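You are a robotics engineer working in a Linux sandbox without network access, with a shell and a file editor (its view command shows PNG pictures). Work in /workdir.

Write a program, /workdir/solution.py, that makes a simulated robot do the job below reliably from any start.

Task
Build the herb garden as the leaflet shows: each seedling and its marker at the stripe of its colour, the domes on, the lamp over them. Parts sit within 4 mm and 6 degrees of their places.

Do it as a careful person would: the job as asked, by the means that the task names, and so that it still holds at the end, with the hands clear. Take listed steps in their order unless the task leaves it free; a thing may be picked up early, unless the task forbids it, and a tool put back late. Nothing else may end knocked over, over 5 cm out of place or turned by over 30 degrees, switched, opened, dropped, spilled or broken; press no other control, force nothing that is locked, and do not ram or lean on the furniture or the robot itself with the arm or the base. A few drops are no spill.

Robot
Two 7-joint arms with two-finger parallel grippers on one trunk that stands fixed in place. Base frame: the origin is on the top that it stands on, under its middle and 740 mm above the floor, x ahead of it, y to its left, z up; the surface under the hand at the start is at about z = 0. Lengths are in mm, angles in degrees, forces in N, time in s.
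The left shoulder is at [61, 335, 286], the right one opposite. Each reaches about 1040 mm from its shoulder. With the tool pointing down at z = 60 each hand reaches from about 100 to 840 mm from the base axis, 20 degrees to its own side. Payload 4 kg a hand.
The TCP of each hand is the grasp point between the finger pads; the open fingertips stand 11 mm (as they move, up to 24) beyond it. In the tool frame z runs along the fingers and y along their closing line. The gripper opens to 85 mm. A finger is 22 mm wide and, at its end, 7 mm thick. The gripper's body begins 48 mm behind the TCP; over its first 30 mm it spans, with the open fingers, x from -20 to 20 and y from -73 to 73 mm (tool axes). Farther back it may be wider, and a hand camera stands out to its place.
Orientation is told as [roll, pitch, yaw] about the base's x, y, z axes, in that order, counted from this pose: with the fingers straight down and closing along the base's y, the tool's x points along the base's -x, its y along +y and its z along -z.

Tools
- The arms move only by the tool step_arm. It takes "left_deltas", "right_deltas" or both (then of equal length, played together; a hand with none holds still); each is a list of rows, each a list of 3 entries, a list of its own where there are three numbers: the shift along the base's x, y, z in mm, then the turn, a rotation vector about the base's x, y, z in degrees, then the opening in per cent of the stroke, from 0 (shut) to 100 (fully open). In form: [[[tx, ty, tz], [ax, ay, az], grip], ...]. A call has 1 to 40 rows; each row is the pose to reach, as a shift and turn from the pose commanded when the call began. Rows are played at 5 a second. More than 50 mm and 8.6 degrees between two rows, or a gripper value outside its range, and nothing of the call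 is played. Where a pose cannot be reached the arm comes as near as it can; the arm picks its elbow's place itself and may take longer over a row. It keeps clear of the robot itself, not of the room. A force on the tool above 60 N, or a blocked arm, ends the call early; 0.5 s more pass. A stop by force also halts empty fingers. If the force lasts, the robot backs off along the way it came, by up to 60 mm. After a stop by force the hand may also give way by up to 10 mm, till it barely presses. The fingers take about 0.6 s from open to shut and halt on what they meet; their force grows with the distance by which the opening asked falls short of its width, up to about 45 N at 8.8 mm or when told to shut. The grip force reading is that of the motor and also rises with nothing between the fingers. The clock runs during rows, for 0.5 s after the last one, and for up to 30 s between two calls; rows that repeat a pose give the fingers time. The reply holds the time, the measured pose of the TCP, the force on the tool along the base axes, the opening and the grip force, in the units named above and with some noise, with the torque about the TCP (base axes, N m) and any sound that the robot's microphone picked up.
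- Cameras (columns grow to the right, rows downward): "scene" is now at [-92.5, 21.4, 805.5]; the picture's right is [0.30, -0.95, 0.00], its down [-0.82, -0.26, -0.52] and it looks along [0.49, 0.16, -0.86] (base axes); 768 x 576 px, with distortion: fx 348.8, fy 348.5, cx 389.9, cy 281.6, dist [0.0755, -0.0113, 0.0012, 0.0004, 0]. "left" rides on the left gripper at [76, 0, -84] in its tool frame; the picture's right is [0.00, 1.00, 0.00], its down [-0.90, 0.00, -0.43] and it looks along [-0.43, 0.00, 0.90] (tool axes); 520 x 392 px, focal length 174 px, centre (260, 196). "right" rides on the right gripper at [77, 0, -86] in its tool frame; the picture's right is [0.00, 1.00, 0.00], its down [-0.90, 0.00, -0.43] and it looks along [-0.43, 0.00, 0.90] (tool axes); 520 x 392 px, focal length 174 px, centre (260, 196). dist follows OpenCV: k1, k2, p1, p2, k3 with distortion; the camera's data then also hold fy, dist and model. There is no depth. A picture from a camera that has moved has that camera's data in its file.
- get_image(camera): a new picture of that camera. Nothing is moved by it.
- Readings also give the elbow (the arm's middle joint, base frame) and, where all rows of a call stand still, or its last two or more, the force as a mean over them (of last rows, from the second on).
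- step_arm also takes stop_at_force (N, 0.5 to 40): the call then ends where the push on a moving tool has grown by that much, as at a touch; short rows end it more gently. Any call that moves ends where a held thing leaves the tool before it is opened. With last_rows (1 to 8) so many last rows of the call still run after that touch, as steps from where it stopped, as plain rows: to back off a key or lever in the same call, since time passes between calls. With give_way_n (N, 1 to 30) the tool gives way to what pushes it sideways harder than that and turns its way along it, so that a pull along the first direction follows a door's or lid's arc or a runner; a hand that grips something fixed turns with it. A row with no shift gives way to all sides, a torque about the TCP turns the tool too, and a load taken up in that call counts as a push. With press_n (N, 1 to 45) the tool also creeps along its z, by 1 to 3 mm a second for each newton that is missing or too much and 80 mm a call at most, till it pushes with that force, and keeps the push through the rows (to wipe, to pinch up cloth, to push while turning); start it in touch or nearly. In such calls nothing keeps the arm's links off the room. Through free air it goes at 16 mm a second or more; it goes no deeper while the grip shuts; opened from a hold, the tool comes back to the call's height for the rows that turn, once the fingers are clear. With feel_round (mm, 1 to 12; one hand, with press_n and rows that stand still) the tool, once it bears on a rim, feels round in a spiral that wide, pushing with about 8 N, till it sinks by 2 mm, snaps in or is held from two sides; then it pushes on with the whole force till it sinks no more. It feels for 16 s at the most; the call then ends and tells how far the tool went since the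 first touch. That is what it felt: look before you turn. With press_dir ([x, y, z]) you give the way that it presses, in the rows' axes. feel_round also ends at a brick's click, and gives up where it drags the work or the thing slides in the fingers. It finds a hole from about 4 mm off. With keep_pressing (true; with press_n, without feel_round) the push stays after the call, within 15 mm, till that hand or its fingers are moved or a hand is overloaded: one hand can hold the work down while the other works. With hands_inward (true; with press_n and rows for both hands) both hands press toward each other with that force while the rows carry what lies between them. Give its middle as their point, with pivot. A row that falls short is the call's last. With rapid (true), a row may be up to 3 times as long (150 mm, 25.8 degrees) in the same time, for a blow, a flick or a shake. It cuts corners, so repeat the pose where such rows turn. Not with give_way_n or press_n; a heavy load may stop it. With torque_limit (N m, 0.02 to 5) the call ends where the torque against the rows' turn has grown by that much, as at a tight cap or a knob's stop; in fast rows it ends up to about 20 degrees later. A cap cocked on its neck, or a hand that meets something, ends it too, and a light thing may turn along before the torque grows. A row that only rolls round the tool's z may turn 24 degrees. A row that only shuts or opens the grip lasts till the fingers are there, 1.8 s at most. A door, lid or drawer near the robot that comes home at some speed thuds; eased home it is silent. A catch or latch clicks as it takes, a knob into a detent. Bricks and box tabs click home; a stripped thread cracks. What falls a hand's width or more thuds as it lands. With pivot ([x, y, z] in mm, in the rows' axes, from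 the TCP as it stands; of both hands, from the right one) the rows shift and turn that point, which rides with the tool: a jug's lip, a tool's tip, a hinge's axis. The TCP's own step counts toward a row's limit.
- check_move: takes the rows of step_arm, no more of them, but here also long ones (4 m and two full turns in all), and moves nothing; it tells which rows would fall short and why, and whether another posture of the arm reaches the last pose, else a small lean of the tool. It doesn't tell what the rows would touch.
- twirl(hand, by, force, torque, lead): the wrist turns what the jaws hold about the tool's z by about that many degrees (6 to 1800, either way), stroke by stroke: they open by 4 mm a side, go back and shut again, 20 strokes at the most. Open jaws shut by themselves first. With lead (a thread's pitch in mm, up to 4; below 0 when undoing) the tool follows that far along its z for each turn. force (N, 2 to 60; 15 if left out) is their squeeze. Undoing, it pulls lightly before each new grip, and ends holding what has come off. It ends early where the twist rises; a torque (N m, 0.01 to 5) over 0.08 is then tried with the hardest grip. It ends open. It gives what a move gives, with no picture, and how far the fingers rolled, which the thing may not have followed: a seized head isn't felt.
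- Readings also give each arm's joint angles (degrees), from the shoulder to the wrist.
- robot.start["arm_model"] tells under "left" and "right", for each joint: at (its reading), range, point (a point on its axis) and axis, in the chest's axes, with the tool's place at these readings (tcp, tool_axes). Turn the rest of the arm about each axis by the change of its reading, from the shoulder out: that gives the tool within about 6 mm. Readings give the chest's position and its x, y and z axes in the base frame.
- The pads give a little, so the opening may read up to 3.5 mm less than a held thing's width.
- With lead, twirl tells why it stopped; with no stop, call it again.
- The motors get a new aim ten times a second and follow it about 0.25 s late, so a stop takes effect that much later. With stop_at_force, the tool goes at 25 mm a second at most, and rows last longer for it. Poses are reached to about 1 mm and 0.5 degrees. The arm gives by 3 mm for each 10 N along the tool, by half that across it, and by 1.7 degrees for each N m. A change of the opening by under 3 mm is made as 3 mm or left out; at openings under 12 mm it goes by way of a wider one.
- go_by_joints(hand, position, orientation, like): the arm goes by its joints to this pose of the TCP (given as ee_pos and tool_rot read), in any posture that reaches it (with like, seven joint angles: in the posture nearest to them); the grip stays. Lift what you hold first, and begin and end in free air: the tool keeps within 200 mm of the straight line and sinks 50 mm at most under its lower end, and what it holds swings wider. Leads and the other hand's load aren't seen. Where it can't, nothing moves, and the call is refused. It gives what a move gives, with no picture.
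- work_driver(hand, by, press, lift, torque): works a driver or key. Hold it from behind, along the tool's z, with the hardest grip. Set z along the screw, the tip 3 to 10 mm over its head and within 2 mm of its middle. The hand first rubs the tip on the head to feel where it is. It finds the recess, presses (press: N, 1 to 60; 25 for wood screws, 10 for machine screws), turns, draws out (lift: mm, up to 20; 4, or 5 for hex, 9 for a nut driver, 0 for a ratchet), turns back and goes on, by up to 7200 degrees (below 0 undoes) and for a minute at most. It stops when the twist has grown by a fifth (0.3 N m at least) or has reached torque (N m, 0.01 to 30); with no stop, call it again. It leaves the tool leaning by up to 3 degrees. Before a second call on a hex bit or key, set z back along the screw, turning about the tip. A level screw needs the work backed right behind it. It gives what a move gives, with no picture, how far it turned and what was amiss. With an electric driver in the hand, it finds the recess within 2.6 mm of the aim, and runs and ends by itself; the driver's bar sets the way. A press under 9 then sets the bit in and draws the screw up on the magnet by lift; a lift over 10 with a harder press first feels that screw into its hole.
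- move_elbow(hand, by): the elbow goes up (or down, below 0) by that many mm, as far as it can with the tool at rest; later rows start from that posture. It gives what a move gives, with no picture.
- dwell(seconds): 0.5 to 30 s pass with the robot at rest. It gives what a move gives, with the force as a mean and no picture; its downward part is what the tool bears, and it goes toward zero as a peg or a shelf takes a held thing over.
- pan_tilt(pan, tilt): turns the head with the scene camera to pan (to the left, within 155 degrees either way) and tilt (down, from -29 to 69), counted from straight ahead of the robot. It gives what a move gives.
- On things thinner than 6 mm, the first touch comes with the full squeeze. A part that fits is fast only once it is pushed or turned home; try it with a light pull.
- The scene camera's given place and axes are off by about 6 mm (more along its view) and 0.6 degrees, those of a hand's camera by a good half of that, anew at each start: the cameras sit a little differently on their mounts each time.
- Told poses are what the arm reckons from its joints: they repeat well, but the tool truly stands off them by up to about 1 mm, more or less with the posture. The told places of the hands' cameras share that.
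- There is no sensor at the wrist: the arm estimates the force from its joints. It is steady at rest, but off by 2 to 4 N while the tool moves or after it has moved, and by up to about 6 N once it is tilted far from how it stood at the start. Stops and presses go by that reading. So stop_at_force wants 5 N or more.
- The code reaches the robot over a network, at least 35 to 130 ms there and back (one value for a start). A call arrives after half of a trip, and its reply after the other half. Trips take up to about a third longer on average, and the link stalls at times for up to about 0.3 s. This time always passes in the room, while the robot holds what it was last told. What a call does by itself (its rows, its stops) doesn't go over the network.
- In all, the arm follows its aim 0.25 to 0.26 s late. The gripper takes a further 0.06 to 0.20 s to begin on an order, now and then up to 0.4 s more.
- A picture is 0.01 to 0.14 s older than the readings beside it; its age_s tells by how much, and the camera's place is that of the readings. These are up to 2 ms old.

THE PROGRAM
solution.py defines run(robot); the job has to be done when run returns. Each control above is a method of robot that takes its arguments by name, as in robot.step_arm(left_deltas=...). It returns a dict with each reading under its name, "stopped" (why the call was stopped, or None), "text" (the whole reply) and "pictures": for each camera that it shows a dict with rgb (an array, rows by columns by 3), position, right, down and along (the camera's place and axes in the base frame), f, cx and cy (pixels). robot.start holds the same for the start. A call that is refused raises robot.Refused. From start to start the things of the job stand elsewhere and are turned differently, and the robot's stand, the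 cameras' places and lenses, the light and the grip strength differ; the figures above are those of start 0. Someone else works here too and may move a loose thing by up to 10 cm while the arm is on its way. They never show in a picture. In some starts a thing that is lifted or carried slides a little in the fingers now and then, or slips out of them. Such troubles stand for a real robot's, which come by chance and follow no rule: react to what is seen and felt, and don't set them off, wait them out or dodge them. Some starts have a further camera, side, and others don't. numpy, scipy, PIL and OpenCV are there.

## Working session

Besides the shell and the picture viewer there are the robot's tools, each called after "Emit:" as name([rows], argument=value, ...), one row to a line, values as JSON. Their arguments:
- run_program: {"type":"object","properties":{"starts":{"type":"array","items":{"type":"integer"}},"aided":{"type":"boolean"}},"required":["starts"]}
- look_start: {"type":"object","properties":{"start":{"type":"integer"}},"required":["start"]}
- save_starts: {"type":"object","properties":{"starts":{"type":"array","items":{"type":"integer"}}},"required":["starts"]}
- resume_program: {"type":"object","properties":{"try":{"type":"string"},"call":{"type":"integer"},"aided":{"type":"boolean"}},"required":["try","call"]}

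Start 0 reads:
t: 0.0
left_ee_pos: [424.3, 461.6, 331.0]
left_tool_rot: [0.0, 0.0, 0.0]
left_wrist_force: [0.0, 0.0, 0.0]
left_moment: [0.0, 0.0, 0.0]
left_grip_width: 85.1
left_gripper_force: 0.1
left_joint angles: [6.6, 11.3, 33.1, 90.9, -6.3, 79.7, -152.9]
left_elbow: [146.2, 325.9, 698.0]
right_ee_pos: [374.7, 29.2, 369.3]
right_tool_rot: [0.0, 0.1, 0.0]
right_wrist_force: [0.0, 0.0, 0.0]
right_moment: [0.0, 0.0, 0.0]
right_grip_width: 85.1
right_gripper_force: 0.1
right_joint angles: [48.3, 22.9, -0.5, 66.2, 0.1, 91.0, 131.2]
right_elbow: [173.1, -212.0, 673.9]
chest position: [-0.1, -0.1, 285.7]
chest axes: [[1.0, 0.0, 0.0], [0.0, 1.0, 0.0], [0.0, 0.0, 1.0]]
head pan, tilt: [17.5, 59.0]
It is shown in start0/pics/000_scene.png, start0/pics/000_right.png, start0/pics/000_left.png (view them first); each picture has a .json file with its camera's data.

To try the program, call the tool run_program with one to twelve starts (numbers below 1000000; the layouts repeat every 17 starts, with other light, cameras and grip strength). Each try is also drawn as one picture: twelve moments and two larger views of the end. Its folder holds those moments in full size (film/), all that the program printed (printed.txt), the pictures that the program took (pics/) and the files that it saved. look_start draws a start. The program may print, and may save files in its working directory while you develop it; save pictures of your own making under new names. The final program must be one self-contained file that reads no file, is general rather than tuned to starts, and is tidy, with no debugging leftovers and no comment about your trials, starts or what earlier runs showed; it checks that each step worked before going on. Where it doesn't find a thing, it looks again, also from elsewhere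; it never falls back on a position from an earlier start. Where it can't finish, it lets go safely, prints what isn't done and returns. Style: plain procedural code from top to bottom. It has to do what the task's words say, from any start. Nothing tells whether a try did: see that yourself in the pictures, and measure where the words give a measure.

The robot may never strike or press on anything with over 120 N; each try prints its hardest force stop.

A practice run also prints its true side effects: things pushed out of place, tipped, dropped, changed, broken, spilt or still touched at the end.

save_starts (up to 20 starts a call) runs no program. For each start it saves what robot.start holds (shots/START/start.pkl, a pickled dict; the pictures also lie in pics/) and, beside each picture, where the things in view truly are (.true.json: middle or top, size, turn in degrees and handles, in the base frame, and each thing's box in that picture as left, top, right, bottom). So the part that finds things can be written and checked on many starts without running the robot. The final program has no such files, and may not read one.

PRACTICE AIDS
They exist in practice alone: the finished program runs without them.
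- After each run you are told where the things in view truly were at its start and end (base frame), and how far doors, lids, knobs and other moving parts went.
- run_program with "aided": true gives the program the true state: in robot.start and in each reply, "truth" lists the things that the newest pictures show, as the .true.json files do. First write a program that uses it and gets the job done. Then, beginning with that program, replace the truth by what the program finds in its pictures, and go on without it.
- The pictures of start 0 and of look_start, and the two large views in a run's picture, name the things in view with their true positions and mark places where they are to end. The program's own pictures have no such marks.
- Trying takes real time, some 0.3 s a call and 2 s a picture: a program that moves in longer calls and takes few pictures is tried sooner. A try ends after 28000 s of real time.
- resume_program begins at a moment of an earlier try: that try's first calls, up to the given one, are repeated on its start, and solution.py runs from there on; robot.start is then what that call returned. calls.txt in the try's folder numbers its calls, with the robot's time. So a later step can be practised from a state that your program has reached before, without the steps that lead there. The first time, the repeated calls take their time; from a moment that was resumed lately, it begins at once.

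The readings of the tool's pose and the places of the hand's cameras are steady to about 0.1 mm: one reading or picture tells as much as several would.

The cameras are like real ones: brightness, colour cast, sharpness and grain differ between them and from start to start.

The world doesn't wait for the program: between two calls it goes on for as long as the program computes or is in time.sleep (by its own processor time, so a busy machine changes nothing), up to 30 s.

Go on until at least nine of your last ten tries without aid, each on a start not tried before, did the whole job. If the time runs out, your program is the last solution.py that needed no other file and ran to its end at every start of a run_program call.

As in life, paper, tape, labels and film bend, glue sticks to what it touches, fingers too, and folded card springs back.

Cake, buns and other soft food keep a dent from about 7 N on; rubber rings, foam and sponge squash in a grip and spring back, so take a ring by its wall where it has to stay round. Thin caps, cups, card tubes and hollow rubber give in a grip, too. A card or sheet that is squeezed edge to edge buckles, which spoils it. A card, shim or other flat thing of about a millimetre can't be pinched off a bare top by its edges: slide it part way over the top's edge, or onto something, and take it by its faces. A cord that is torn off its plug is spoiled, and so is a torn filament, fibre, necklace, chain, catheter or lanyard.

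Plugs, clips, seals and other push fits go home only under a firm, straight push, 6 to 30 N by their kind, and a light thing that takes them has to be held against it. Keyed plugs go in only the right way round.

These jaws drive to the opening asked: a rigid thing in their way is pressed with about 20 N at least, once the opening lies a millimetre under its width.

```bash
cd /workdir; ls -laR . | head -50; cat start0/pics/*.json; nproc; free -g; python3 -c "import cv2, scipy, numpy; print(cv2.__version__, scipy.__version__, numpy.__version__)"
```

```text
.:
total 16
drwxr-xr-x  4 agent agent 4096 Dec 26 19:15 .
drwxr-xr-x 22 root  root  4096 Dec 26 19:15 ..
drwxr-xr-x  2 agent agent 4096 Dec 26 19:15 pics
drwxr-xr-x  3 agent agent 4096 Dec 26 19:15 start0

./pics:
total 8
drwxr-xr-x 2 agent agent 4096 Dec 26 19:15 .
drwxr-xr-x 4 agent agent 4096 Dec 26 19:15 ..

./start0:
total 12
drwxr-xr-x 3 agent agent 4096 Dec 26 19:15 .
drwxr-xr-x 4 agent agent 4096 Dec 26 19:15 ..
drwxr-xr-x 2 agent agent 4096 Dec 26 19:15 pics

./start0/pics:
total 1200
drwxr-xr-x 2 agent agent   4096 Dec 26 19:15 .
drwxr-xr-x 3 agent agent   4096 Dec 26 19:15 ..
-rw-r--r-- 1 agent agent    190 Jan  1  1970 000_left.json
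-rw-r--r-- 1 agent agent 285661 Jan  1  1970 000_left.png
-rw-r--r-- 1 agent agent    191 Jan  1  1970 000_right.json
-rw-r--r-- 1 agent agent 318837 Jan  1  1970 000_right.png
-rw-r--r-- 1 agent agent    271 Jan  1  1970 000_scene.json
-rw-r--r-- 1 agent agent 600497 Jan  1  1970 000_scene.png
{"position": [348.9, 462.3, 416.0], "right": [-0.0001, 1.0, 0.0003], "down": [0.9035, -0.0, 0.4285], "along": [0.4285, 0.0004, -0.9035], "f": 174.0, "cx": 260.0, "cy": 196.0, "age_s": 0.102}{"position": [298.0, 29.2, 455.3], "right": [0.0006, 1.0, 0.0005], "down": [0.9039, -0.0008, 0.4277], "along": [0.4277, 0.0002, -0.9039], "f": 174.0, "cx": 260.0, "cy": 196.0, "age_s": 0.084}{"position": [-92.5, 21.4, 805.5], "right": [0.3012, -0.9536, 0.0], "down": [-0.8172, -0.2581, -0.5154], "along": [0.4914, 0.1552, -0.857], "f": 348.8, "cx": 389.9, "cy": 281.6, "fy": 348.5, "dist": [0.0755, -0.0113, 0.0012, 0.0004, 0], "model": "radial", "age_s": 0.098}2
               total        used        free      shared  buff/cache   available
Mem:               3           0           3           0           0           3
Swap:              0           0           0
4.12.0 1.16.1 2.3.5
```

View /workdir/start0/pics/000_scene.png

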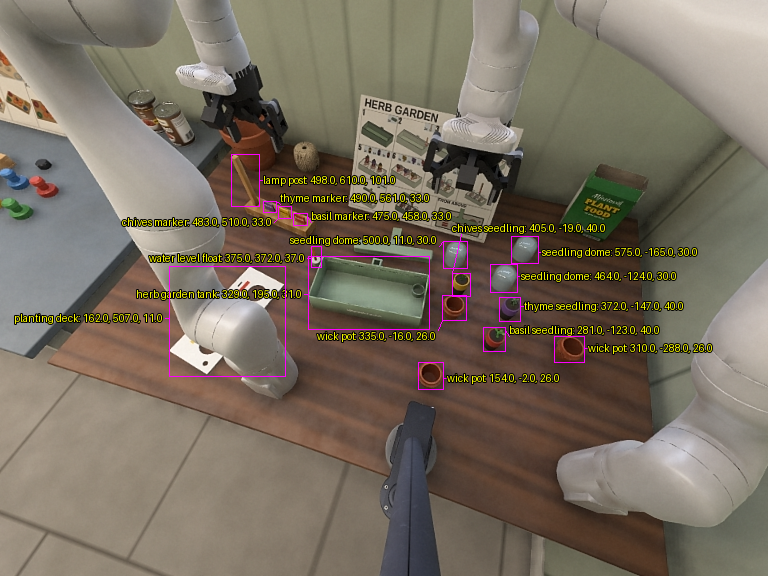

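View /workdir/start0/pics/000_right.png

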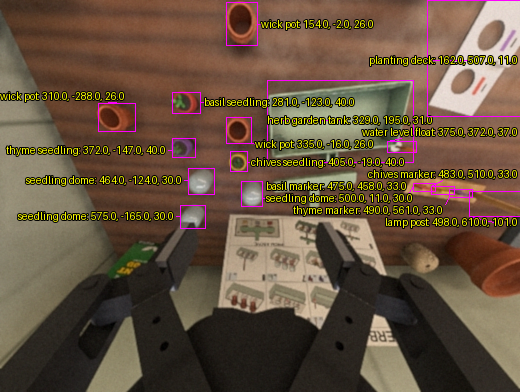

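View /workdir/start0/pics/000_left.png

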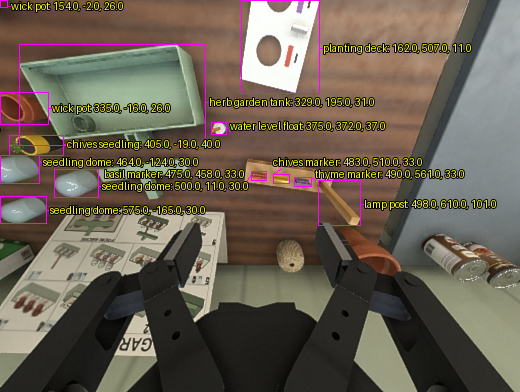

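Emit:
save_starts(starts=[0,1,2,3,4,5,6,7,8,9,10,11,12,13,14,15,16])

```text
shots/0: start.pkl, pics/000_scene.true.json, pics/000_right.true.json, pics/000_left.true.json
shots/1: start.pkl, pics/000_scene.true.json, pics/000_right.true.json, pics/000_left.true.json, pics/000_side.true.json
shots/2: start.pkl, pics/000_scene.true.json, pics/000_right.true.json, pics/000_left.true.json
shots/3: start.pkl, pics/000_scene.true.json, pics/000_right.true.json, pics/000_left.true.json
shots/4: start.pkl, pics/000_scene.true.json, pics/000_right.true.json, pics/000_left.true.json, pics/000_side.true.json
shots/5: start.pkl, pics/000_scene.true.json, pics/000_right.true.json, pics/000_left.true.json
shots/6: start.pkl, pics/000_scene.true.json, pics/000_right.true.json, pics/000_left.true.json, pics/000_side.true.json
shots/7: start.pkl, pics/000_scene.true.json, pics/000_right.true.json, pics/000_left.true.json
shots/8: start.pkl, pics/000_scene.true.json, pics/000_right.true.json, pics/000_left.true.json
shots/9: start.pkl, pics/000_scene.true.json, pics/000_right.true.json, pics/000_left.true.json
shots/10: start.pkl, pics/000_scene.true.json, pics/000_right.true.json, pics/000_left.true.json, pics/000_side.true.json
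shots/11: start.pkl, pics/000_scene.true.json, pics/000_right.true.json, pics/000_left.true.json
shots/12: start.pkl, pics/000_scene.true.json, pics/000_right.true.json, pics/000_left.true.json
shots/13: start.pkl, pics/000_scene.true.json, pics/000_right.true.json, pics/000_left.true.json, pics/000_side.true.json
shots/14: start.pkl, pics/000_scene.true.json, pics/000_right.true.json, pics/000_left.true.json
shots/15: start.pkl, pics/000_scene.true.json, pics/000_right.true.json, pics/000_left.true.json
shots/16: start.pkl, pics/000_scene.true.json, pics/000_right.true.json, pics/000_left.true.json
```

```bash
cd /workdir; ls shots/0/pics; cat shots/0/pics/000_scene.true.json; echo; python3 -c "
import pickle
s=pickle.load(open('shots/0/start.pkl','rb'))
for k,v in s.items():
    if k=='pictures':
        for c,p in v.items(): print(c,{a:(b if a!='rgb' else b.shape) for a,b in p.items()})
    else: print(k,':',v)
"
```

```text
000_left.json
000_left.png
000_left.true.json
000_right.json
000_right.png
000_right.true.json
000_scene.json
000_scene.png
000_scene.true.json
{"time_s": 0.0, "things": [{"name": "herb garden tank", "centre": [329.0, 195.0, 31.0], "size": [280.0, 150.0, 62.0], "yaw": -85.0, "tilt": 0, "foot_top_z": [0.0, 62.0], "box": [308, 256, 429, 329]}, {"name": "water level float", "centre": [375.0, 372.0, 37.0], "size": [25.0, 25.0, 74.0], "yaw": 75.0, "tilt": 0, "foot_top_z": [0.0, 74.0], "box": [311, 246, 321, 267]}, {"name": "planting deck", "centre": [162.0, 507.0, 11.0], "size": [270.0, 115.0, 22.0], "yaw": 168.0, "tilt": 0, "foot_top_z": [0.0, 22.0], "box": [169, 266, 285, 376]}, {"name": "wick pot", "centre": [335.0, -16.0, 26.0], "size": [56.0, 56.0, 52.0], "yaw": -165.0, "tilt": 0, "foot_top_z": [0.0, 52.0], "box": [442, 295, 466, 320]}, {"name":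 "basil seedling", "centre": [281.0, -123.0, 40.0], "size": [38.0, 38.0, 80.0], "yaw": -97.0, "tilt": 0, "foot_top_z": [0.0, 80.0], "box": [483, 327, 505, 351]}, {"name": "basil marker", "centre": [475.0, 458.0, 33.0], "size": [34.0, 10.0, 50.0], "yaw": -99.0, "tilt": 0, "foot_top_z": [8.0, 58.0], "box": [293, 213, 307, 225]}, {"name": "seedling dome", "centre": [500.0, 11.0, 30.0], "size": [57.0, 57.0, 59.0], "yaw": 72.0, "tilt": 0, "foot_top_z": [0.0, 59.0], "box": [443, 241, 467, 268]}, {"name": "wick pot", "centre": [154.0, -2.0, 26.0], "size": [56.0, 56.0, 52.0], "yaw": -74.0, "tilt": 0, "foot_top_z": [0.0, 52.0], "box": [418, 362, 443, 389]}, {"name": "thyme seedling", "centre": [372.0, -147.0, 40.0], "size": [38.0, 38.0, 80.0], "yaw": -106.0, "tilt": 0, "foot_top_z": [0.0, 80.0], "box": [499, 297, 520, 321]}, {"name": "thyme marker", "centre": [490.0, 561.0, 33.0], "size": [34.0, 10.0, 50.0], "yaw": -99.0, "tilt": 0, "foot_top_z": [8.0, 58.0], "box": [263, 201, 276, 212]}, {"name": "seedling dome", "centre": [464.0, -124.0, 30.0], "size": [57.0, 57.0, 59.0], "yaw": 57.0, "tilt": 0, "foot_top_z": [0.0, 59.0], "box": [490, 264, 517, 292]}, {"name": "wick pot", "centre": [310.0, -288.0, 26.0], "size": [56.0, 56.0, 52.0], "yaw": 147.0, "tilt": 0, "foot_top_z": [0.0, 52.0], "box": [554, 336, 584, 362]}, {"name": "chives seedling", "centre": [405.0, -19.0, 40.0], "size": [38.0, 38.0, 80.0], "yaw": 175.0, "tilt": 0, "foot_top_z": [0.0, 80.0], "box": [452, 273, 470, 296]}, {"name": "chives marker", "centre": [483.0, 510.0, 33.0], "size": [34.0, 10.0, 50.0], "yaw": -99.0, "tilt": 0, "foot_top_z": [8.0, 58.0], "box": [278, 206, 291, 218]}, {"name": "seedling dome", "centre": [575.0, -165.0, 30.0], "size": [57.0, 57.0, 59.0], "yaw": 86.0, "tilt": 0, "foot_top_z": [0.0, 59.0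], "box": [511, 236, 538, 263]}, {"name": "lamp post", "centre": [498.0, 610.0, 101.0], "size": [14.0, 14.0, 190.0], "yaw": -99.0, "tilt": 0, "foot_top_z": [6.0, 196.0], "box": [231, 154, 259, 206]}]}
stopped : None
text : t: 0.0
left_ee_pos: [424.3, 461.6, 331.0]
left_tool_rot: [0.0, 0.0, 0.0]
left_wrist_force: [0.0, 0.0, 0.0]
left_moment: [0.0, 0.0, 0.0]
left_grip_width: 85.1
left_gripper_force: 0.1
left_joint angles: [6.6, 11.3, 33.1, 90.9, -6.3, 79.7, -152.9]
left_elbow: [146.2, 325.9, 698.0]
right_ee_pos: [374.7, 29.2, 369.3]
right_tool_rot: [0.0, 0.1, 0.0]
right_wrist_force: [0.0, 0.0, 0.0]
right_moment: [0.0, 0.0, 0.0]
right_grip_width: 85.1
right_gripper_force: 0.1
right_joint angles: [48.3, 22.9, -0.5, 66.2, 0.1, 91.0, 131.2]
right_elbow: [173.1, -212.0, 673.9]
chest position: [-0.1, -0.1, 285.7]
chest axes: [[1.0, 0.0, 0.0], [0.0, 1.0, 0.0], [0.0, 0.0, 1.0]]
head pan, tilt: [17.5, 59.0]
t : 0.0
left_ee_pos : [424.3, 461.6, 331.0]
left_tool_rot : [0.0, 0.0, 0.0]
left_wrist_force : [0.0, 0.0, 0.0]
left_moment : [0.0, 0.0, 0.0]
left_grip_width : 85.1
left_gripper_force : 0.1
left_joint angles : [6.6, 11.3, 33.1, 90.9, -6.3, 79.7, -152.9]
left_elbow : [146.2, 325.9, 698.0]
right_ee_pos : [374.7, 29.2, 369.3]
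right_tool_rot : [0.0, 0.1, 0.0]
right_wrist_force : [0.0, 0.0, 0.0]
right_moment : [0.0, 0.0, 0.0]
right_grip_width : 85.1
right_gripper_force : 0.1
right_joint angles : [48.3, 22.9, -0.5, 66.2, 0.1, 91.0, 131.2]
right_elbow : [173.1, -212.0, 673.9]
chest position : [-0.1, -0.1, 285.7]
chest axes : [[1.0, 0.0, 0.0], [0.0, 1.0, 0.0], [0.0, 0.0, 1.0]]
head pan, tilt : [17.5, 59.0]
scene {'position': array([-92.5,  21.4, 805.5]), 'right': array([ 0.3012, -0.9536,  0.    ]), 'down': array([-0.8172, -0.2581, -0.5154]), 'along': array([ 0.4914,  0.1552, -0.857 ]), 'f': 348.8, 'cx': 389.9, 'cy': 281.6, 'fy': 348.5, 'dist': array([ 0.0755, -0.0113,  0.0012,  0.0004,  0.    ]), 'model': 'radial', 'age_s': 0.098, 'rgb': (576, 768, 3)}
right {'position': array([298. ,  29.2, 455.3]), 'right': array([6.e-04, 1.e+00, 5.e-04]), 'down': array([ 9.039e-01, -8.000e-04,  4.277e-01]), 'along': array([ 4.277e-01,  2.000e-04, -9.039e-01]), 'f': 174.0, 'cx': 260.0, 'cy': 196.0, 'age_s': 0.084, 'rgb': (392, 520, 3)}
left {'position': array([348.9, 462.3, 416. ]), 'right': array([-1.e-04,  1.e+00,  3.e-04]), 'down': array([ 0.9035, -0.    ,  0.4285]), 'along': array([ 4.285e-01,  4.000e-04, -9.035e-01]), 'f': 174.0, 'cx': 260.0, 'cy': 196.0, 'age_s': 0.102, 'rgb': (392, 520, 3)}
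arm_model : {'left': {'at': [6.59, 11.34, 33.13, 90.86, -6.26, 79.67, -152.85], 'range': [[-175.0, 175.0], [-126.0, 126.0], [-175.0, 175.0], [2.0, 145.0], [-175.0, 175.0], [-117.0, 117.0], [-175.0, 175.0]], 'point': [[60.0, 330.0, -128.3], [60.6, 335.3, 0.0], [102.4, 336.9, 206.3], [146.3, 326.5, 411.9], [331.5, 414.4, 373.9], [424.3, 461.8, 354.9], [424.4, 461.6, 187.4]], 'axis': [[0.0, 0.0, -1.0], [0.1148, 0.9934, 0.0], [0.1953, -0.0226, 0.9805], [-0.4362, 0.8934, 0.1074], [0.8754, 0.4489, -0.1793], [-0.4563, 0.8898, 0.0002], [-0.0001, 0.0002, -1.0]], 'slides': [False, False, False, False, False, False, False], 'tcp': [424.4, 461.7, 45.4], 'tool_axes': [[-1.0, 0.0, 0.0001], [0.0, 1.0, 0.0002], [-0.0001, 0.0002, -1.0]]}, 'right': {'at': [48.29, 22.86, -0.49, 66.19, 0.12, 90.98, 131.22], 'range': [[-175.0, 175.0], [-126.0, 126.0], [-175.0, 175.0], [2.0, 145.0], [-175.0, 175.0], [-117.0, 117.0], [-175.0, 175.0]], 'point': [[60.0, -330.0, -128.3], [64.0, -333.6, 0.0], [123.1, -276.8, 193.9], [172.7, -211.6, 387.8], [305.4, -50.8, 391.3], [375.1, 29.0, 393.0], [374.7, 29.2, 225.6]], 'axis': [[0.0, 0.0, 1.0], [-0.7465, 0.6654, 0.0], [-0.2584, -0.2899, -0.9215], [-0.7518, 0.6594, 0.0034], [-0.6594, -0.7516, -0.0167], [-0.7517, 0.6595, 0.0012], [0.0012, -0.0005, 1.0]], 'slides': [False, False, False, False, False, False, False], 'tcp': [374.6, 29.2, 83.5], 'tool_axes': [[-1.0, 0.0007, 0.0012], [0.0007, 1.0, 0.0005], [-0.0012, 0.0005, -1.0]]}}
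```

View /workdir/shots/0/pics/000_scene.png

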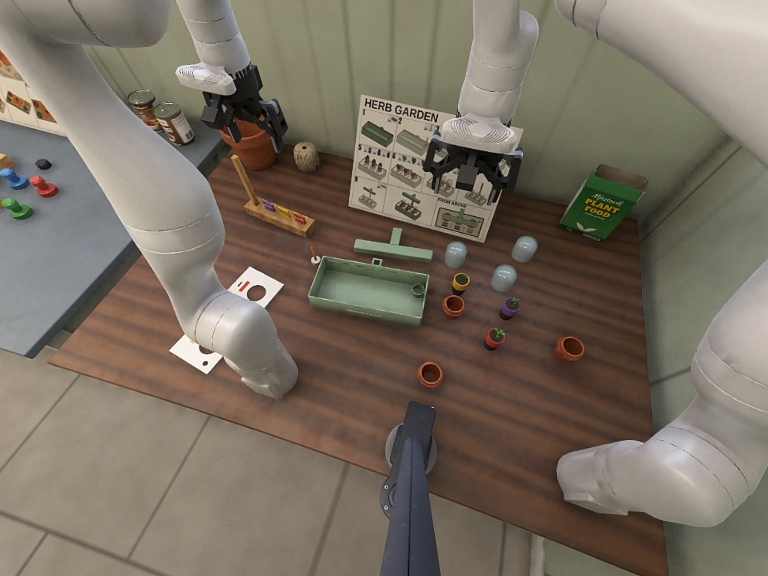

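```bash
cd /workdir; mkdir -p tmp; python3 -c "
import cv2, numpy as np
for g in range(3):
    ims=[]
    for s in range(g*6,min(17,g*6+6)):
        im=cv2.imread(f'shots/{s}/pics/000_scene.png'); im=cv2.resize(im,(768,576)); cv2.putText(im,str(s),(10,560),0,1.5,(0,255,255),3); ims.append(im)
    while len(ims)<6: ims.append(ims[0]*0)
    cv2.imwrite(f'tmp/m{g}.png',np.vstack([np.hstack(ims[:2]),np.hstack(ims[2:4]),np.hstack(ims[4:])]))
"
python3 -c "
import json,glob,pickle
for s in range(17):
    th={}
    for f in glob.glob(f'shots/{s}/pics/*.true.json'):
        for t in json.load(open(f))['things']:
            th[(t['name'],tuple(t['centre']))]=t
    st=pickle.load(open(f'shots/{s}/start.pkl','rb'))
    print('---',s,st['left_ee_pos'],st['left_tool_rot'],st['right_ee_pos'],st['right_tool_rot'],st['head pan, tilt'],st['chest position'])
    for k in sorted(th):
        t=th[k]; print('  ',t['name'],t['centre'],t['size'],t['yaw'],{a:b for a,b in t.items() if a not in ('name','centre','size','yaw','box','tilt','foot_top_z')} or '')
"
```

```text
--- 0 [424.3, 461.6, 331.0] [0.0, 0.0, 0.0] [374.7, 29.2, 369.3] [0.0, 0.1, 0.0] [17.5, 59.0] [-0.1, -0.1, 285.7]
   basil marker [475.0, 458.0, 33.0] [34.0, 10.0, 50.0] -99.0 
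   basil seedling [281.0, -123.0, 40.0] [38.0, 38.0, 80.0] -97.0 
   chives marker [483.0, 510.0, 33.0] [34.0, 10.0, 50.0] -99.0 
   chives seedling [405.0, -19.0, 40.0] [38.0, 38.0, 80.0] 175.0 
   herb garden tank [329.0, 195.0, 31.0] [280.0, 150.0, 62.0] -85.0 
   lamp post [498.0, 610.0, 101.0] [14.0, 14.0, 190.0] -99.0 
   planting deck [162.0, 507.0, 11.0] [270.0, 115.0, 22.0] 168.0 
   seedling dome [464.0, -124.0, 30.0] [57.0, 57.0, 59.0] 57.0 
   seedling dome [500.0, 11.0, 30.0] [57.0, 57.0, 59.0] 72.0 
   seedling dome [575.0, -165.0, 30.0] [57.0, 57.0, 59.0] 86.0 
   thyme marker [490.0, 561.0, 33.0] [34.0, 10.0, 50.0] -99.0 
   thyme seedling [372.0, -147.0, 40.0] [38.0, 38.0, 80.0] -106.0 
   water level float [375.0, 372.0, 37.0] [25.0, 25.0, 74.0] 75.0 
   wick pot [154.0, -2.0, 26.0] [56.0, 56.0, 52.0] -74.0 
   wick pot [310.0, -288.0, 26.0] [56.0, 56.0, 52.0] 147.0 
   wick pot [335.0, -16.0, 26.0] [56.0, 56.0, 52.0] -165.0 
--- 1 [445.3, 114.0, 290.0] [0.0, 0.0, 0.0] [476.3, -261.6, 306.9] [0.0, 0.0, 0.1] [-6.1, 60.7] [0.0, -0.1, 285.8]
   basil marker [353.0, 212.0, 33.0] [34.0, 10.0, 50.0] -117.0 
   basil seedling [285.0, -283.0, 40.0] [38.0, 38.0, 80.0] -118.0 
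   chives marker [377.0, 259.0, 33.0] [34.0, 10.0, 50.0] -117.0 
   chives seedling [353.0, -274.0, 40.0] [38.0, 38.0, 80.0] -18.0 
   herb garden tank [264.0, -56.0, 31.0] [280.0, 150.0, 62.0] -104.0 
   lamp post [423.0, 349.0, 101.0] [14.0, 14.0, 190.0] -117.0 
   planting deck [200.0, 274.0, 11.0] [270.0, 115.0, 22.0] -96.0 
   seedling dome [312.0, -522.0, 30.0] [57.0, 57.0, 59.0] -121.0 
   seedling dome [438.0, -328.0, 30.0] [57.0, 57.0, 59.0] -83.0 
   seedling dome [456.0, -214.0, 30.0] [57.0, 57.0, 59.0] -97.0 
   thyme marker [401.0, 305.0, 33.0] [34.0, 10.0, 50.0] -117.0 
   thyme seedling [328.0, -396.0, 40.0] [38.0, 38.0, 80.0] -28.0 
   water level float [487.0, 355.0, 37.0] [25.0, 25.0, 74.0] 94.0 
   wick pot [215.0, -367.0, 26.0] [56.0, 56.0, 52.0] -67.0 
   wick pot [554.0, -464.0, 26.0] [56.0, 56.0, 52.0] 124.0 
   wick pot [586.0, -346.0, 26.0] [56.0, 56.0, 52.0] 109.0 
--- 2 [469.1, 414.9, 340.7] [0.0, 0.1, -0.3] [376.1, -5.5, 336.1] [0.0, 0.0, 0.0] [8.5, 60.4] [0.0, -0.0, 285.7]
   basil marker [493.0, 345.0, 33.0] [34.0, 10.0, 50.0] -118.0 
   basil seedling [353.0, -194.0, 40.0] [38.0, 38.0, 80.0] -103.0 
   chives marker [518.0, 391.0, 33.0] [34.0, 10.0, 50.0] -118.0 
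   chives seedling [119.0, -2.0, 40.0] [38.0, 38.0, 80.0] 159.0 
   herb garden tank [190.0, 157.0, 31.0] [280.0, 150.0, 62.0] 169.0 
   lamp post [566.0, 480.0, 101.0] [14.0, 14.0, 190.0] -118.0 
   planting deck [144.0, 460.0, 11.0] [270.0, 115.0, 22.0] 6.0 
   seedling dome [365.0, -100.0, 30.0] [57.0, 57.0, 59.0] -72.0 
   seedling dome [425.0, -313.0, 30.0] [57.0, 57.0, 59.0] 169.0 
   seedling dome [551.0, -216.0, 30.0] [57.0, 57.0, 59.0] -108.0 
   thyme marker [543.0, 436.0, 33.0] [34.0, 10.0, 50.0] -118.0 
   thyme seedling [195.0, -211.0, 40.0] [38.0, 38.0, 80.0] -118.0 
   water level float [313.0, 23.0, 37.0] [25.0, 25.0, 74.0] -166.0 
   wick pot [202.0, -428.0, 26.0] [56.0, 56.0, 52.0] -103.0 
   wick pot [216.0, -86.0, 26.0] [56.0, 56.0, 52.0] 147.0 
   wick pot [516.0, -415.0, 26.0] [56.0, 56.0, 52.0] 127.0 
--- 3 [455.5, -59.5, 370.9] [0.0, 0.0, -0.1] [448.8, -519.0, 291.5] [0.0, 0.0, 0.0] [-21.7, 62.5] [0.1, 0.1, 285.8]
   basil marker [446.0, 44.0, 33.0] [34.0, 10.0, 50.0] -104.0 
   basil seedling [305.0, -490.0, 40.0] [38.0, 38.0, 80.0] -180.0 
   chives marker [459.0, 95.0, 33.0] [34.0, 10.0, 50.0] -104.0 
   chives seedling [316.0, -429.0, 40.0] [38.0, 38.0, 80.0] -16.0 
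   herb garden tank [300.0, -220.0, 31.0] [280.0, 150.0, 62.0] 67.0 
   lamp post [484.0, 194.0, 101.0] [14.0, 14.0, 190.0] -104.0 
   planting deck [240.0, 153.0, 11.0] [270.0, 115.0, 22.0] -34.0 
   seedling dome [480.0, -408.0, 30.0] [57.0, 57.0, 59.0] 62.0 
   seedling dome [519.0, -715.0, 30.0] [57.0, 57.0, 59.0] -163.0 
   seedling dome [535.0, -552.0, 30.0] [57.0, 57.0, 59.0] 32.0 
   thyme marker [471.0, 145.0, 33.0] [34.0, 10.0, 50.0] -104.0 
   thyme seedling [390.0, -583.0, 40.0] [38.0, 38.0, 80.0] 53.0 
   water level float [480.0, -36.0, 37.0] [25.0, 25.0, 74.0] -169.0 
   wick pot [212.0, -455.0, 26.0] [56.0, 56.0, 52.0] 44.0 
   wick pot [251.0, -576.0, 26.0] [56.0, 56.0, 52.0] -155.0 
   wick pot [275.0, -707.0, 26.0] [56.0, 56.0, 52.0] 101.0 
--- 4 [416.3, 194.7, 288.1] [-0.1, 0.1, 0.1] [429.6, -164.4, 298.3] [0.0, 0.0, 0.0] [-1.4, 58.8] [-0.1, -0.1, 285.9]
   basil marker [511.0, 150.0, 33.0] [34.0, 10.0, 50.0] -88.0 
   basil seedling [371.0, -363.0, 40.0] [38.0, 38.0, 80.0] 142.0 
   chives marker [509.0, 202.0, 33.0] [34.0, 10.0, 50.0] -88.0 
   chives seedling [388.0, -211.0, 40.0] [38.0, 38.0, 80.0] 180.0 
   herb garden tank [327.0, -23.0, 31.0] [280.0, 150.0, 62.0] -90.0 
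   lamp post [505.0, 304.0, 101.0] [14.0, 14.0, 190.0] -88.0 
   planting deck [302.0, 349.0, 11.0] [270.0, 115.0, 22.0] 108.0 
   seedling dome [490.0, -263.0, 30.0] [57.0, 57.0, 59.0] -100.0 
   seedling dome [593.0, -457.0, 30.0] [57.0, 57.0, 59.0] -10.0 
   seedling dome [651.0, -351.0, 30.0] [57.0, 57.0, 59.0] 3.0 
   thyme marker [507.0, 254.0, 33.0] [34.0, 10.0, 50.0] -88.0 
   thyme seedling [287.0, -550.0, 40.0] [38.0, 38.0, 80.0] 92.0 
   water level float [160.0, 59.0, 37.0] [25.0, 25.0, 74.0] -168.0 
   wick pot [183.0, -118.0, 26.0] [56.0, 56.0, 52.0] -97.0 
   wick pot [270.0, -287.0, 26.0] [56.0, 56.0, 52.0] -116.0 
   wick pot [306.0, -461.0, 26.0] [56.0, 56.0, 52.0] 48.0 
--- 5 [366.9, 84.0, 328.3] [0.0, 0.0, 0.0] [485.6, -245.0, 305.6] [0.0, 0.0, -0.1] [-0.4, 68.8] [-0.1, 0.0, 285.6]
   basil marker [313.0, 238.0, 33.0] [34.0, 10.0, 50.0] -94.0 
   basil seedling [211.0, -227.0, 40.0] [38.0, 38.0, 80.0] -107.0 
   chives marker [317.0, 290.0, 33.0] [34.0, 10.0, 50.0] -94.0 
   chives seedling [231.0, -310.0, 40.0] [38.0, 38.0, 80.0] -53.0 
   herb garden tank [237.0, -30.0, 31.0] [280.0, 150.0, 62.0] -82.0 
   lamp post [324.0, 392.0, 101.0] [14.0, 14.0, 190.0] -94.0 
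   planting deck [198.0, 281.0, 11.0] [270.0, 115.0, 22.0] -92.0 
   seedling dome [348.0, -330.0, 30.0] [57.0, 57.0, 59.0] -95.0 
   seedling dome [356.0, -232.0, 30.0] [57.0, 57.0, 59.0] 110.0 
   seedling dome [472.0, -373.0, 30.0] [57.0, 57.0, 59.0] 19.0 
   thyme marker [321.0, 342.0, 33.0] [34.0, 10.0, 50.0] -94.0 
   thyme seedling [259.0, -378.0, 40.0] [38.0, 38.0, 80.0] 79.0 
   water level float [-13.0, 177.0, 37.0] [25.0, 25.0, 74.0] -41.0 
   wick pot [23.0, -427.0, 26.0] [56.0, 56.0, 52.0] 83.0 
   wick pot [50.0, -204.0, 26.0] [56.0, 56.0, 52.0] -77.0 
   wick pot [360.0, -471.0, 26.0] [56.0, 56.0, 52.0] -127.0 
--- 6 [457.9, -44.6, 371.5] [0.0, -0.1, 0.1] [393.3, -499.9, 346.2] [0.0, 0.1, 0.2] [-18.6, 62.0] [0.0, -0.0, 285.7]
   basil marker [503.0, 22.0, 33.0] [34.0, 10.0, 50.0] -79.0 
   basil seedling [206.0, -533.0, 40.0] [38.0, 38.0, 80.0] 116.0 
   chives marker [492.0, 73.0, 33.0] [34.0, 10.0, 50.0] -79.0 
   chives seedling [344.0, -422.0, 40.0] [38.0, 38.0, 80.0] -169.0 
   herb garden tank [345.0, -222.0, 31.0] [280.0, 150.0, 62.0] -89.0 
   lamp post [472.0, 173.0, 101.0] [14.0, 14.0, 190.0] -79.0 
   planting deck [195.0, 86.0, 11.0] [270.0, 115.0, 22.0] -105.0 
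   seedling dome [362.0, -524.0, 30.0] [57.0, 57.0, 59.0] -71.0 
   seedling dome [504.0, -332.0, 30.0] [57.0, 57.0, 59.0] -100.0 
   seedling dome [529.0, -682.0, 30.0] [57.0, 57.0, 59.0] -153.0 
   thyme marker [482.0, 124.0, 33.0] [34.0, 10.0, 50.0] -79.0 
   thyme seedling [432.0, -652.0, 40.0] [38.0, 38.0, 80.0] -64.0 
   water level float [403.0, -13.0, 37.0] [25.0, 25.0, 74.0] 151.0 
   wick pot [174.0, -367.0, 26.0] [56.0, 56.0, 52.0] 75.0 
   wick pot [357.0, -653.0, 26.0] [56.0, 56.0, 52.0] 9.0 
   wick pot [458.0, -541.0, 26.0] [56.0, 56.0, 52.0] 153.0 
--- 7 [381.7, 497.5, 358.4] [0.0, -0.1, 0.0] [375.6, 19.4, 300.5] [0.0, 0.0, 0.1] [20.2, 61.7] [0.1, 0.1, 285.8]
   basil marker [469.0, 462.0, 33.0] [34.0, 10.0, 50.0] -94.0 
   basil seedling [349.0, -119.0, 40.0] [38.0, 38.0, 80.0] 116.0 
   chives marker [473.0, 513.0, 33.0] [34.0, 10.0, 50.0] -94.0 
   chives seedling [358.0, -30.0, 40.0] [38.0, 38.0, 80.0] -106.0 
   herb garden tank [251.0, 202.0, 31.0] [280.0, 150.0, 62.0] 64.0 
   lamp post [481.0, 615.0, 101.0] [14.0, 14.0, 190.0] -94.0 
   planting deck [206.0, 550.0, 11.0] [270.0, 115.0, 22.0] 60.0 
   seedling dome [442.0, -117.0, 30.0] [57.0, 57.0, 59.0] -109.0 
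   seedling dome [483.0, -25.0, 30.0] [57.0, 57.0, 59.0] -70.0 
   seedling dome [548.0, -183.0, 30.0] [57.0, 57.0, 59.0] 33.0 
   thyme marker [477.0, 565.0, 33.0] [34.0, 10.0, 50.0] -94.0 
   thyme seedling [312.0, -239.0, 40.0] [38.0, 38.0, 80.0] 41.0 
   water level float [653.0, 473.0, 37.0] [25.0, 25.0, 74.0] 0.0 
   wick pot [116.0, -182.0, 26.0] [56.0, 56.0, 52.0] -54.0 
   wick pot [144.0, -8.0, 26.0] [56.0, 56.0, 52.0] 79.0 
   wick pot [213.0, -115.0, 26.0] [56.0, 56.0, 52.0] 75.0 
--- 8 [451.9, 302.6, 286.6] [0.0, -0.1, 0.1] [439.5, -136.1, 345.7] [0.0, -0.1, 0.0] [9.7, 61.2] [-0.0, -0.1, 285.6]
   basil marker [408.0, 292.0, 33.0] [34.0, 10.0, 50.0] -87.0 
   basil seedling [396.0, -285.0, 40.0] [38.0, 38.0, 80.0] 37.0 
   chives marker [405.0, 344.0, 33.0] [34.0, 10.0, 50.0] -87.0 
   chives seedling [281.0, -102.0, 40.0] [38.0, 38.0, 80.0] -118.0 
   herb garden tank [332.0, 80.0, 31.0] [280.0, 150.0, 62.0] -90.0 
   lamp post [399.0, 446.0, 101.0] [14.0, 14.0, 190.0] -87.0 
   planting deck [251.0, 466.0, 11.0] [270.0, 115.0, 22.0] -111.0 
   seedling dome [397.0, -182.0, 30.0] [57.0, 57.0, 59.0] 31.0 
   seedling dome [499.0, -129.0, 30.0] [57.0, 57.0, 59.0] 147.0 
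   seedling dome [552.0, -261.0, 30.0] [57.0, 57.0, 59.0] -95.0 
   thyme marker [402.0, 396.0, 33.0] [34.0, 10.0, 50.0] -87.0 
   thyme seedling [440.0, -401.0, 40.0] [38.0, 38.0, 80.0] -168.0 
   water level float [334.0, 277.0, 37.0] [25.0, 25.0, 74.0] 105.0 
   wick pot [187.0, -69.0, 26.0] [56.0, 56.0, 52.0] 114.0 
   wick pot [208.0, -352.0, 26.0] [56.0, 56.0, 52.0] -67.0 
   wick pot [311.0, -301.0, 26.0] [56.0, 56.0, 52.0] -76.0 
--- 9 [456.5, -56.4, 371.1] [0.0, 0.0, 0.1] [402.4, -432.1, 289.9] [0.1, 0.1, 0.0] [-19.1, 62.2] [0.1, 0.0, 285.7]
   basil marker [453.0, 44.0, 33.0] [34.0, 10.0, 50.0] -89.0 
   basil seedling [323.0, -514.0, 40.0] [38.0, 38.0, 80.0] 120.0 
   chives marker [452.0, 96.0, 33.0] [34.0, 10.0, 50.0] -89.0 
   chives seedling [348.0, -382.0, 40.0] [38.0, 38.0, 80.0] -111.0 
   herb garden tank [311.0, -183.0, 31.0] [280.0, 150.0, 62.0] -95.0 
   lamp post [451.0, 198.0, 101.0] [14.0, 14.0, 190.0] -89.0 
   planting deck [232.0, 143.0, 11.0] [270.0, 115.0, 22.0] 47.0 
   seedling dome [443.0, -527.0, 30.0] [57.0, 57.0, 59.0] -32.0 
   seedling dome [484.0, -647.0, 30.0] [57.0, 57.0, 59.0] 85.0 
   seedling dome [522.0, -368.0, 30.0] [57.0, 57.0, 59.0] 110.0 
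   thyme marker [452.0, 148.0, 33.0] [34.0, 10.0, 50.0] -89.0 
   thyme seedling [347.0, -586.0, 40.0] [38.0, 38.0, 80.0] -99.0 
   water level float [558.0, 4.0, 37.0] [25.0, 25.0, 74.0] -108.0 
   wick pot [170.0, -496.0, 26.0] [56.0, 56.0, 52.0] 118.0 
   wick pot [201.0, -395.0, 26.0] [56.0, 56.0, 52.0] 159.0 
   wick pot [576.0, -578.0, 26.0] [56.0, 56.0, 52.0] -180.0 
--- 10 [432.5, 616.5, 262.6] [0.0, 0.0, 0.1] [452.7, 83.8, 321.9] [0.0, -0.1, 0.0] [14.1, 60.9] [-0.0, 0.1, 285.7]
   basil marker [527.0, 449.0, 33.0] [34.0, 10.0, 50.0] -68.0 
   basil seedling [388.0, -85.0, 40.0] [38.0, 38.0, 80.0] 8.0 
   chives marker [507.0, 497.0, 33.0] [34.0, 10.0, 50.0] -68.0 
   chives seedling [283.0, -31.0, 40.0] [38.0, 38.0, 80.0] -77.0 
   grow lamp head [506.0, 232.0, 13.0] [220.0, 90.0, 25.0] -86.0 
   herb garden tank [331.0, 173.0, 31.0] [280.0, 150.0, 62.0] -94.0 
   lamp post [469.0, 592.0, 101.0] [14.0, 14.0, 190.0] -68.0 
   planting deck [322.0, 487.0, 11.0] [270.0, 115.0, 22.0] -98.0 
   seedling dome [353.0, -202.0, 30.0] [57.0, 57.0, 59.0] 134.0 
   seedling dome [490.0, -125.0, 30.0] [57.0, 57.0, 59.0] -15.0 
   seedling dome [515.0, -28.0, 30.0] [57.0, 57.0, 59.0] -89.0 
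   thyme marker [488.0, 545.0, 33.0] [34.0, 10.0, 50.0] -68.0 
   thyme seedling [281.0, -119.0, 40.0] [38.0, 38.0, 80.0] 97.0 
   wick pot [133.0, -127.0, 26.0] [56.0, 56.0, 52.0] 176.0 
   wick pot [141.0, 21.0, 26.0] [56.0, 56.0, 52.0] -160.0 
   wick pot [229.0, -219.0, 26.0] [56.0, 56.0, 52.0] 108.0 
--- 11 [421.8, 622.8, 285.9] [0.0, 0.0, 0.0] [376.4, 4.2, 300.7] [0.0, 0.0, 0.0] [10.5, 68.8] [-0.0, -0.1, 285.6]
   basil marker [392.0, 499.0, 33.0] [34.0, 10.0, 50.0] -89.0 
   basil seedling [266.0, -82.0, 40.0] [38.0, 38.0, 80.0] 1.0 
   chives marker [391.0, 551.0, 33.0] [34.0, 10.0, 50.0] -89.0 
   chives seedling [387.0, -37.0, 40.0] [38.0, 38.0, 80.0] 117.0 
   herb garden tank [223.0, 226.0, 31.0] [280.0, 150.0, 62.0] -95.0 
   lamp post [390.0, 653.0, 101.0] [14.0, 14.0, 190.0] -89.0 
   planting deck [103.0, 483.0, 11.0] [270.0, 115.0, 22.0] 176.0 
   seedling dome [358.0, -153.0, 30.0] [57.0, 57.0, 59.0] 42.0 
   seedling dome [470.0, -153.0, 30.0] [57.0, 57.0, 59.0] -26.0 
   seedling dome [478.0, 14.0, 30.0] [57.0, 57.0, 59.0] -6.0 
   thyme marker [390.0, 603.0, 33.0] [34.0, 10.0, 50.0] -89.0 
   thyme seedling [298.0, -272.0, 40.0] [38.0, 38.0, 80.0] 135.0 
   water level float [441.0, 357.0, 37.0] [25.0, 25.0, 74.0] -112.0 
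   wick pot [60.0, -131.0, 26.0] [56.0, 56.0, 52.0] -111.0 
   wick pot [95.0, 6.0, 26.0] [56.0, 56.0, 52.0] -21.0 
   wick pot [180.0, -146.0, 26.0] [56.0, 56.0, 52.0] 135.0 
--- 12 [472.8, 582.7, 289.6] [0.0, 0.0, 0.0] [374.6, 32.4, 344.0] [0.0, 0.0, 0.0] [28.6, 54.6] [0.0, 0.1, 285.7]
   basil marker [508.0, 379.0, 33.0] [34.0, 10.0, 50.0] -79.0 
   basil seedling [275.0, -113.0, 40.0] [38.0, 38.0, 80.0] -151.0 
   chives marker [498.0, 430.0, 33.0] [34.0, 10.0, 50.0] -79.0 
   chives seedling [349.0, 8.0, 40.0] [38.0, 38.0, 80.0] -107.0 
   herb garden tank [338.0, 203.0, 31.0] [280.0, 150.0, 62.0] -85.0 
   lamp post [477.0, 530.0, 101.0] [14.0, 14.0, 190.0] -79.0 
   planting deck [229.0, 565.0, 11.0] [270.0, 115.0, 22.0] 22.0 
   seedling dome [501.0, 28.0, 30.0] [57.0, 57.0, 59.0] -56.0 
   seedling dome [522.0, -65.0, 30.0] [57.0, 57.0, 59.0] 114.0 
   seedling dome [532.0, -245.0, 30.0] [57.0, 57.0, 59.0] 167.0 
   thyme marker [487.0, 481.0, 33.0] [34.0, 10.0, 50.0] -79.0 
   thyme seedling [405.0, -94.0, 40.0] [38.0, 38.0, 80.0] 138.0 
   water level float [174.0, 228.0, 37.0] [25.0, 25.0, 74.0] 156.0 
   wick pot [106.0, 55.0, 26.0] [56.0, 56.0, 52.0] 151.0 
   wick pot [251.0, -270.0, 26.0] [56.0, 56.0, 52.0] 22.0 
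   wick pot [359.0, -271.0, 26.0] [56.0, 56.0, 52.0] -92.0 
--- 13 [447.5, 308.4, 282.6] [-0.1, 0.0, 0.0] [368.5, -75.9, 359.4] [0.0, 0.0, 0.0] [8.9, 66.5] [0.0, 0.1, 285.9]
   basil marker [480.0, 292.0, 33.0] [34.0, 10.0, 50.0] -84.0 
   basil seedling [335.0, -211.0, 40.0] [38.0, 38.0, 80.0] 84.0 
   chives marker [475.0, 343.0, 33.0] [34.0, 10.0, 50.0] -84.0 
   chives seedling [489.0, -42.0, 40.0] [38.0, 38.0, 80.0] 69.0 
   herb garden tank [296.0, 95.0, 31.0] [280.0, 150.0, 62.0] -97.0 
   lamp post [465.0, 445.0, 101.0] [14.0, 14.0, 190.0] -84.0 
   planting deck [296.0, 477.0, 11.0] [270.0, 115.0, 22.0] -113.0 
   seedling dome [344.0, -398.0, 30.0] [57.0, 57.0, 59.0] -139.0 
   seedling dome [463.0, -121.0, 30.0] [57.0, 57.0, 59.0] 73.0 
   seedling dome [570.0, -249.0, 30.0] [57.0, 57.0, 59.0] -82.0 
   thyme marker [470.0, 395.0, 33.0] [34.0, 10.0, 50.0] -84.0 
   thyme seedling [424.0, -265.0, 40.0] [38.0, 38.0, 80.0] -67.0 
   water level float [613.0, 478.0, 37.0] [25.0, 25.0, 74.0] 8.0 
   wick pot [153.0, -240.0, 26.0] [56.0, 56.0, 52.0] 14.0 
   wick pot [313.0, -123.0, 26.0] [56.0, 56.0, 52.0] -56.0 
   wick pot [518.0, -404.0, 26.0] [56.0, 56.0, 52.0] 24.0 
--- 14 [536.2, 90.4, 290.2] [-0.1, -0.1, 0.1] [433.8, -326.9, 307.6] [0.0, 0.0, 0.1] [-8.1, 63.2] [0.1, -0.0, 285.9]
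   basil marker [405.0, 168.0, 33.0] [34.0, 10.0, 50.0] -105.0 
   basil seedling [237.0, -380.0, 40.0] [38.0, 38.0, 80.0] -12.0 
   chives marker [418.0, 218.0, 33.0] [34.0, 10.0, 50.0] -105.0 
   chives seedling [320.0, -347.0, 40.0] [38.0, 38.0, 80.0] 131.0 
   herb garden tank [291.0, -133.0, 31.0] [280.0, 150.0, 62.0] -89.0 
   lamp post [445.0, 317.0, 101.0] [14.0, 14.0, 190.0] -105.0 
   planting deck [263.0, 180.0, 11.0] [270.0, 115.0, 22.0] -89.0 
   seedling dome [372.0, -562.0, 30.0] [57.0, 57.0, 59.0] 39.0 
   seedling dome [424.0, -274.0, 30.0] [57.0, 57.0, 59.0] 106.0 
   seedling dome [456.0, -376.0, 30.0] [57.0, 57.0, 59.0] -83.0 
   thyme marker [432.0, 268.0, 33.0] [34.0, 10.0, 50.0] -105.0 
   thyme seedling [308.0, -419.0, 40.0] [38.0, 38.0, 80.0] -145.0 
   water level float [86.0, 178.0, 37.0] [25.0, 25.0, 74.0] -119.0 
   wick pot [78.0, -185.0, 26.0] [56.0, 56.0, 52.0] -78.0 
   wick pot [99.0, -41.0, 26.0] [56.0, 56.0, 52.0] 24.0 
   wick pot [627.0, -463.0, 26.0] [56.0, 56.0, 52.0] -158.0 
--- 15 [393.1, 239.4, 340.1] [-0.1, 0.0, 0.2] [449.8, -95.8, 278.8] [0.0, 0.0, 0.0] [6.5, 62.9] [-0.1, 0.1, 286.0]
   basil marker [402.0, 332.0, 33.0] [34.0, 10.0, 50.0] -105.0 
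   basil seedling [243.0, -223.0, 40.0] [38.0, 38.0, 80.0] 17.0 
   chives marker [415.0, 382.0, 33.0] [34.0, 10.0, 50.0] -105.0 
   chives seedling [433.0, -54.0, 40.0] [38.0, 38.0, 80.0] -85.0 
   herb garden tank [308.0, 84.0, 31.0] [280.0, 150.0, 62.0] -93.0 
   lamp post [440.0, 481.0, 101.0] [14.0, 14.0, 190.0] -105.0 
   planting deck [204.0, 404.0, 11.0] [270.0, 115.0, 22.0] 82.0 
   seedling dome [353.0, -154.0, 30.0] [57.0, 57.0, 59.0] 38.0 
   seedling dome [481.0, -276.0, 30.0] [57.0, 57.0, 59.0] -14.0 
   seedling dome [513.0, -75.0, 30.0] [57.0, 57.0, 59.0] -69.0 
   thyme marker [428.0, 433.0, 33.0] [34.0, 10.0, 50.0] -105.0 
   thyme seedling [337.0, -270.0, 40.0] [38.0, 38.0, 80.0] 137.0 
   water level float [556.0, 310.0, 37.0] [25.0, 25.0, 74.0] -122.0 
   wick pot [96.0, -16.0, 26.0] [56.0, 56.0, 52.0] 171.0 
   wick pot [165.0, -383.0, 26.0] [56.0, 56.0, 52.0] 33.0 
   wick pot [351.0, -371.0, 26.0] [56.0, 56.0, 52.0] 161.0 
--- 16 [459.9, -4.6, 371.2] [0.0, -0.1, 0.0] [504.2, -487.1, 291.5] [0.0, 0.0, 0.0] [-16.0, 62.3] [0.1, -0.1, 285.8]
   basil marker [452.0, 72.0, 33.0] [34.0, 10.0, 50.0] -89.0 
   basil seedling [341.0, -515.0, 40.0] [38.0, 38.0, 80.0] -31.0 
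   chives marker [451.0, 124.0, 33.0] [34.0, 10.0, 50.0] -89.0 
   chives seedling [446.0, -383.0, 40.0] [38.0, 38.0, 80.0] 107.0 
   grow lamp head [475.0, -134.0, 13.0] [220.0, 90.0, 25.0] -92.0 
   herb garden tank [290.0, -194.0, 31.0] [280.0, 150.0, 62.0] -80.0 
   lamp post [449.0, 226.0, 101.0] [14.0, 14.0, 190.0] -89.0 
   planting deck [211.0, 118.0, 11.0] [270.0, 115.0, 22.0] -45.0 
   seedling dome [482.0, -539.0, 30.0] [57.0, 57.0, 59.0] -92.0 
   seedling dome [535.0, -374.0, 30.0] [57.0, 57.0, 59.0] -99.0 
   seedling dome [574.0, -682.0, 30.0] [57.0, 57.0, 59.0] 97.0 
   thyme marker [450.0, 176.0, 33.0] [34.0, 10.0, 50.0] -89.0 
   thyme seedling [497.0, -612.0, 40.0] [38.0, 38.0, 80.0] -77.0 
   water level float [531.0, 8.0, 37.0] [25.0, 25.0, 74.0] 80.0 
   wick pot [248.0, -436.0, 26.0] [56.0, 56.0, 52.0] 5.0 
   wick pot [598.0, -509.0, 26.0] [56.0, 56.0, 52.0] -147.0 
```

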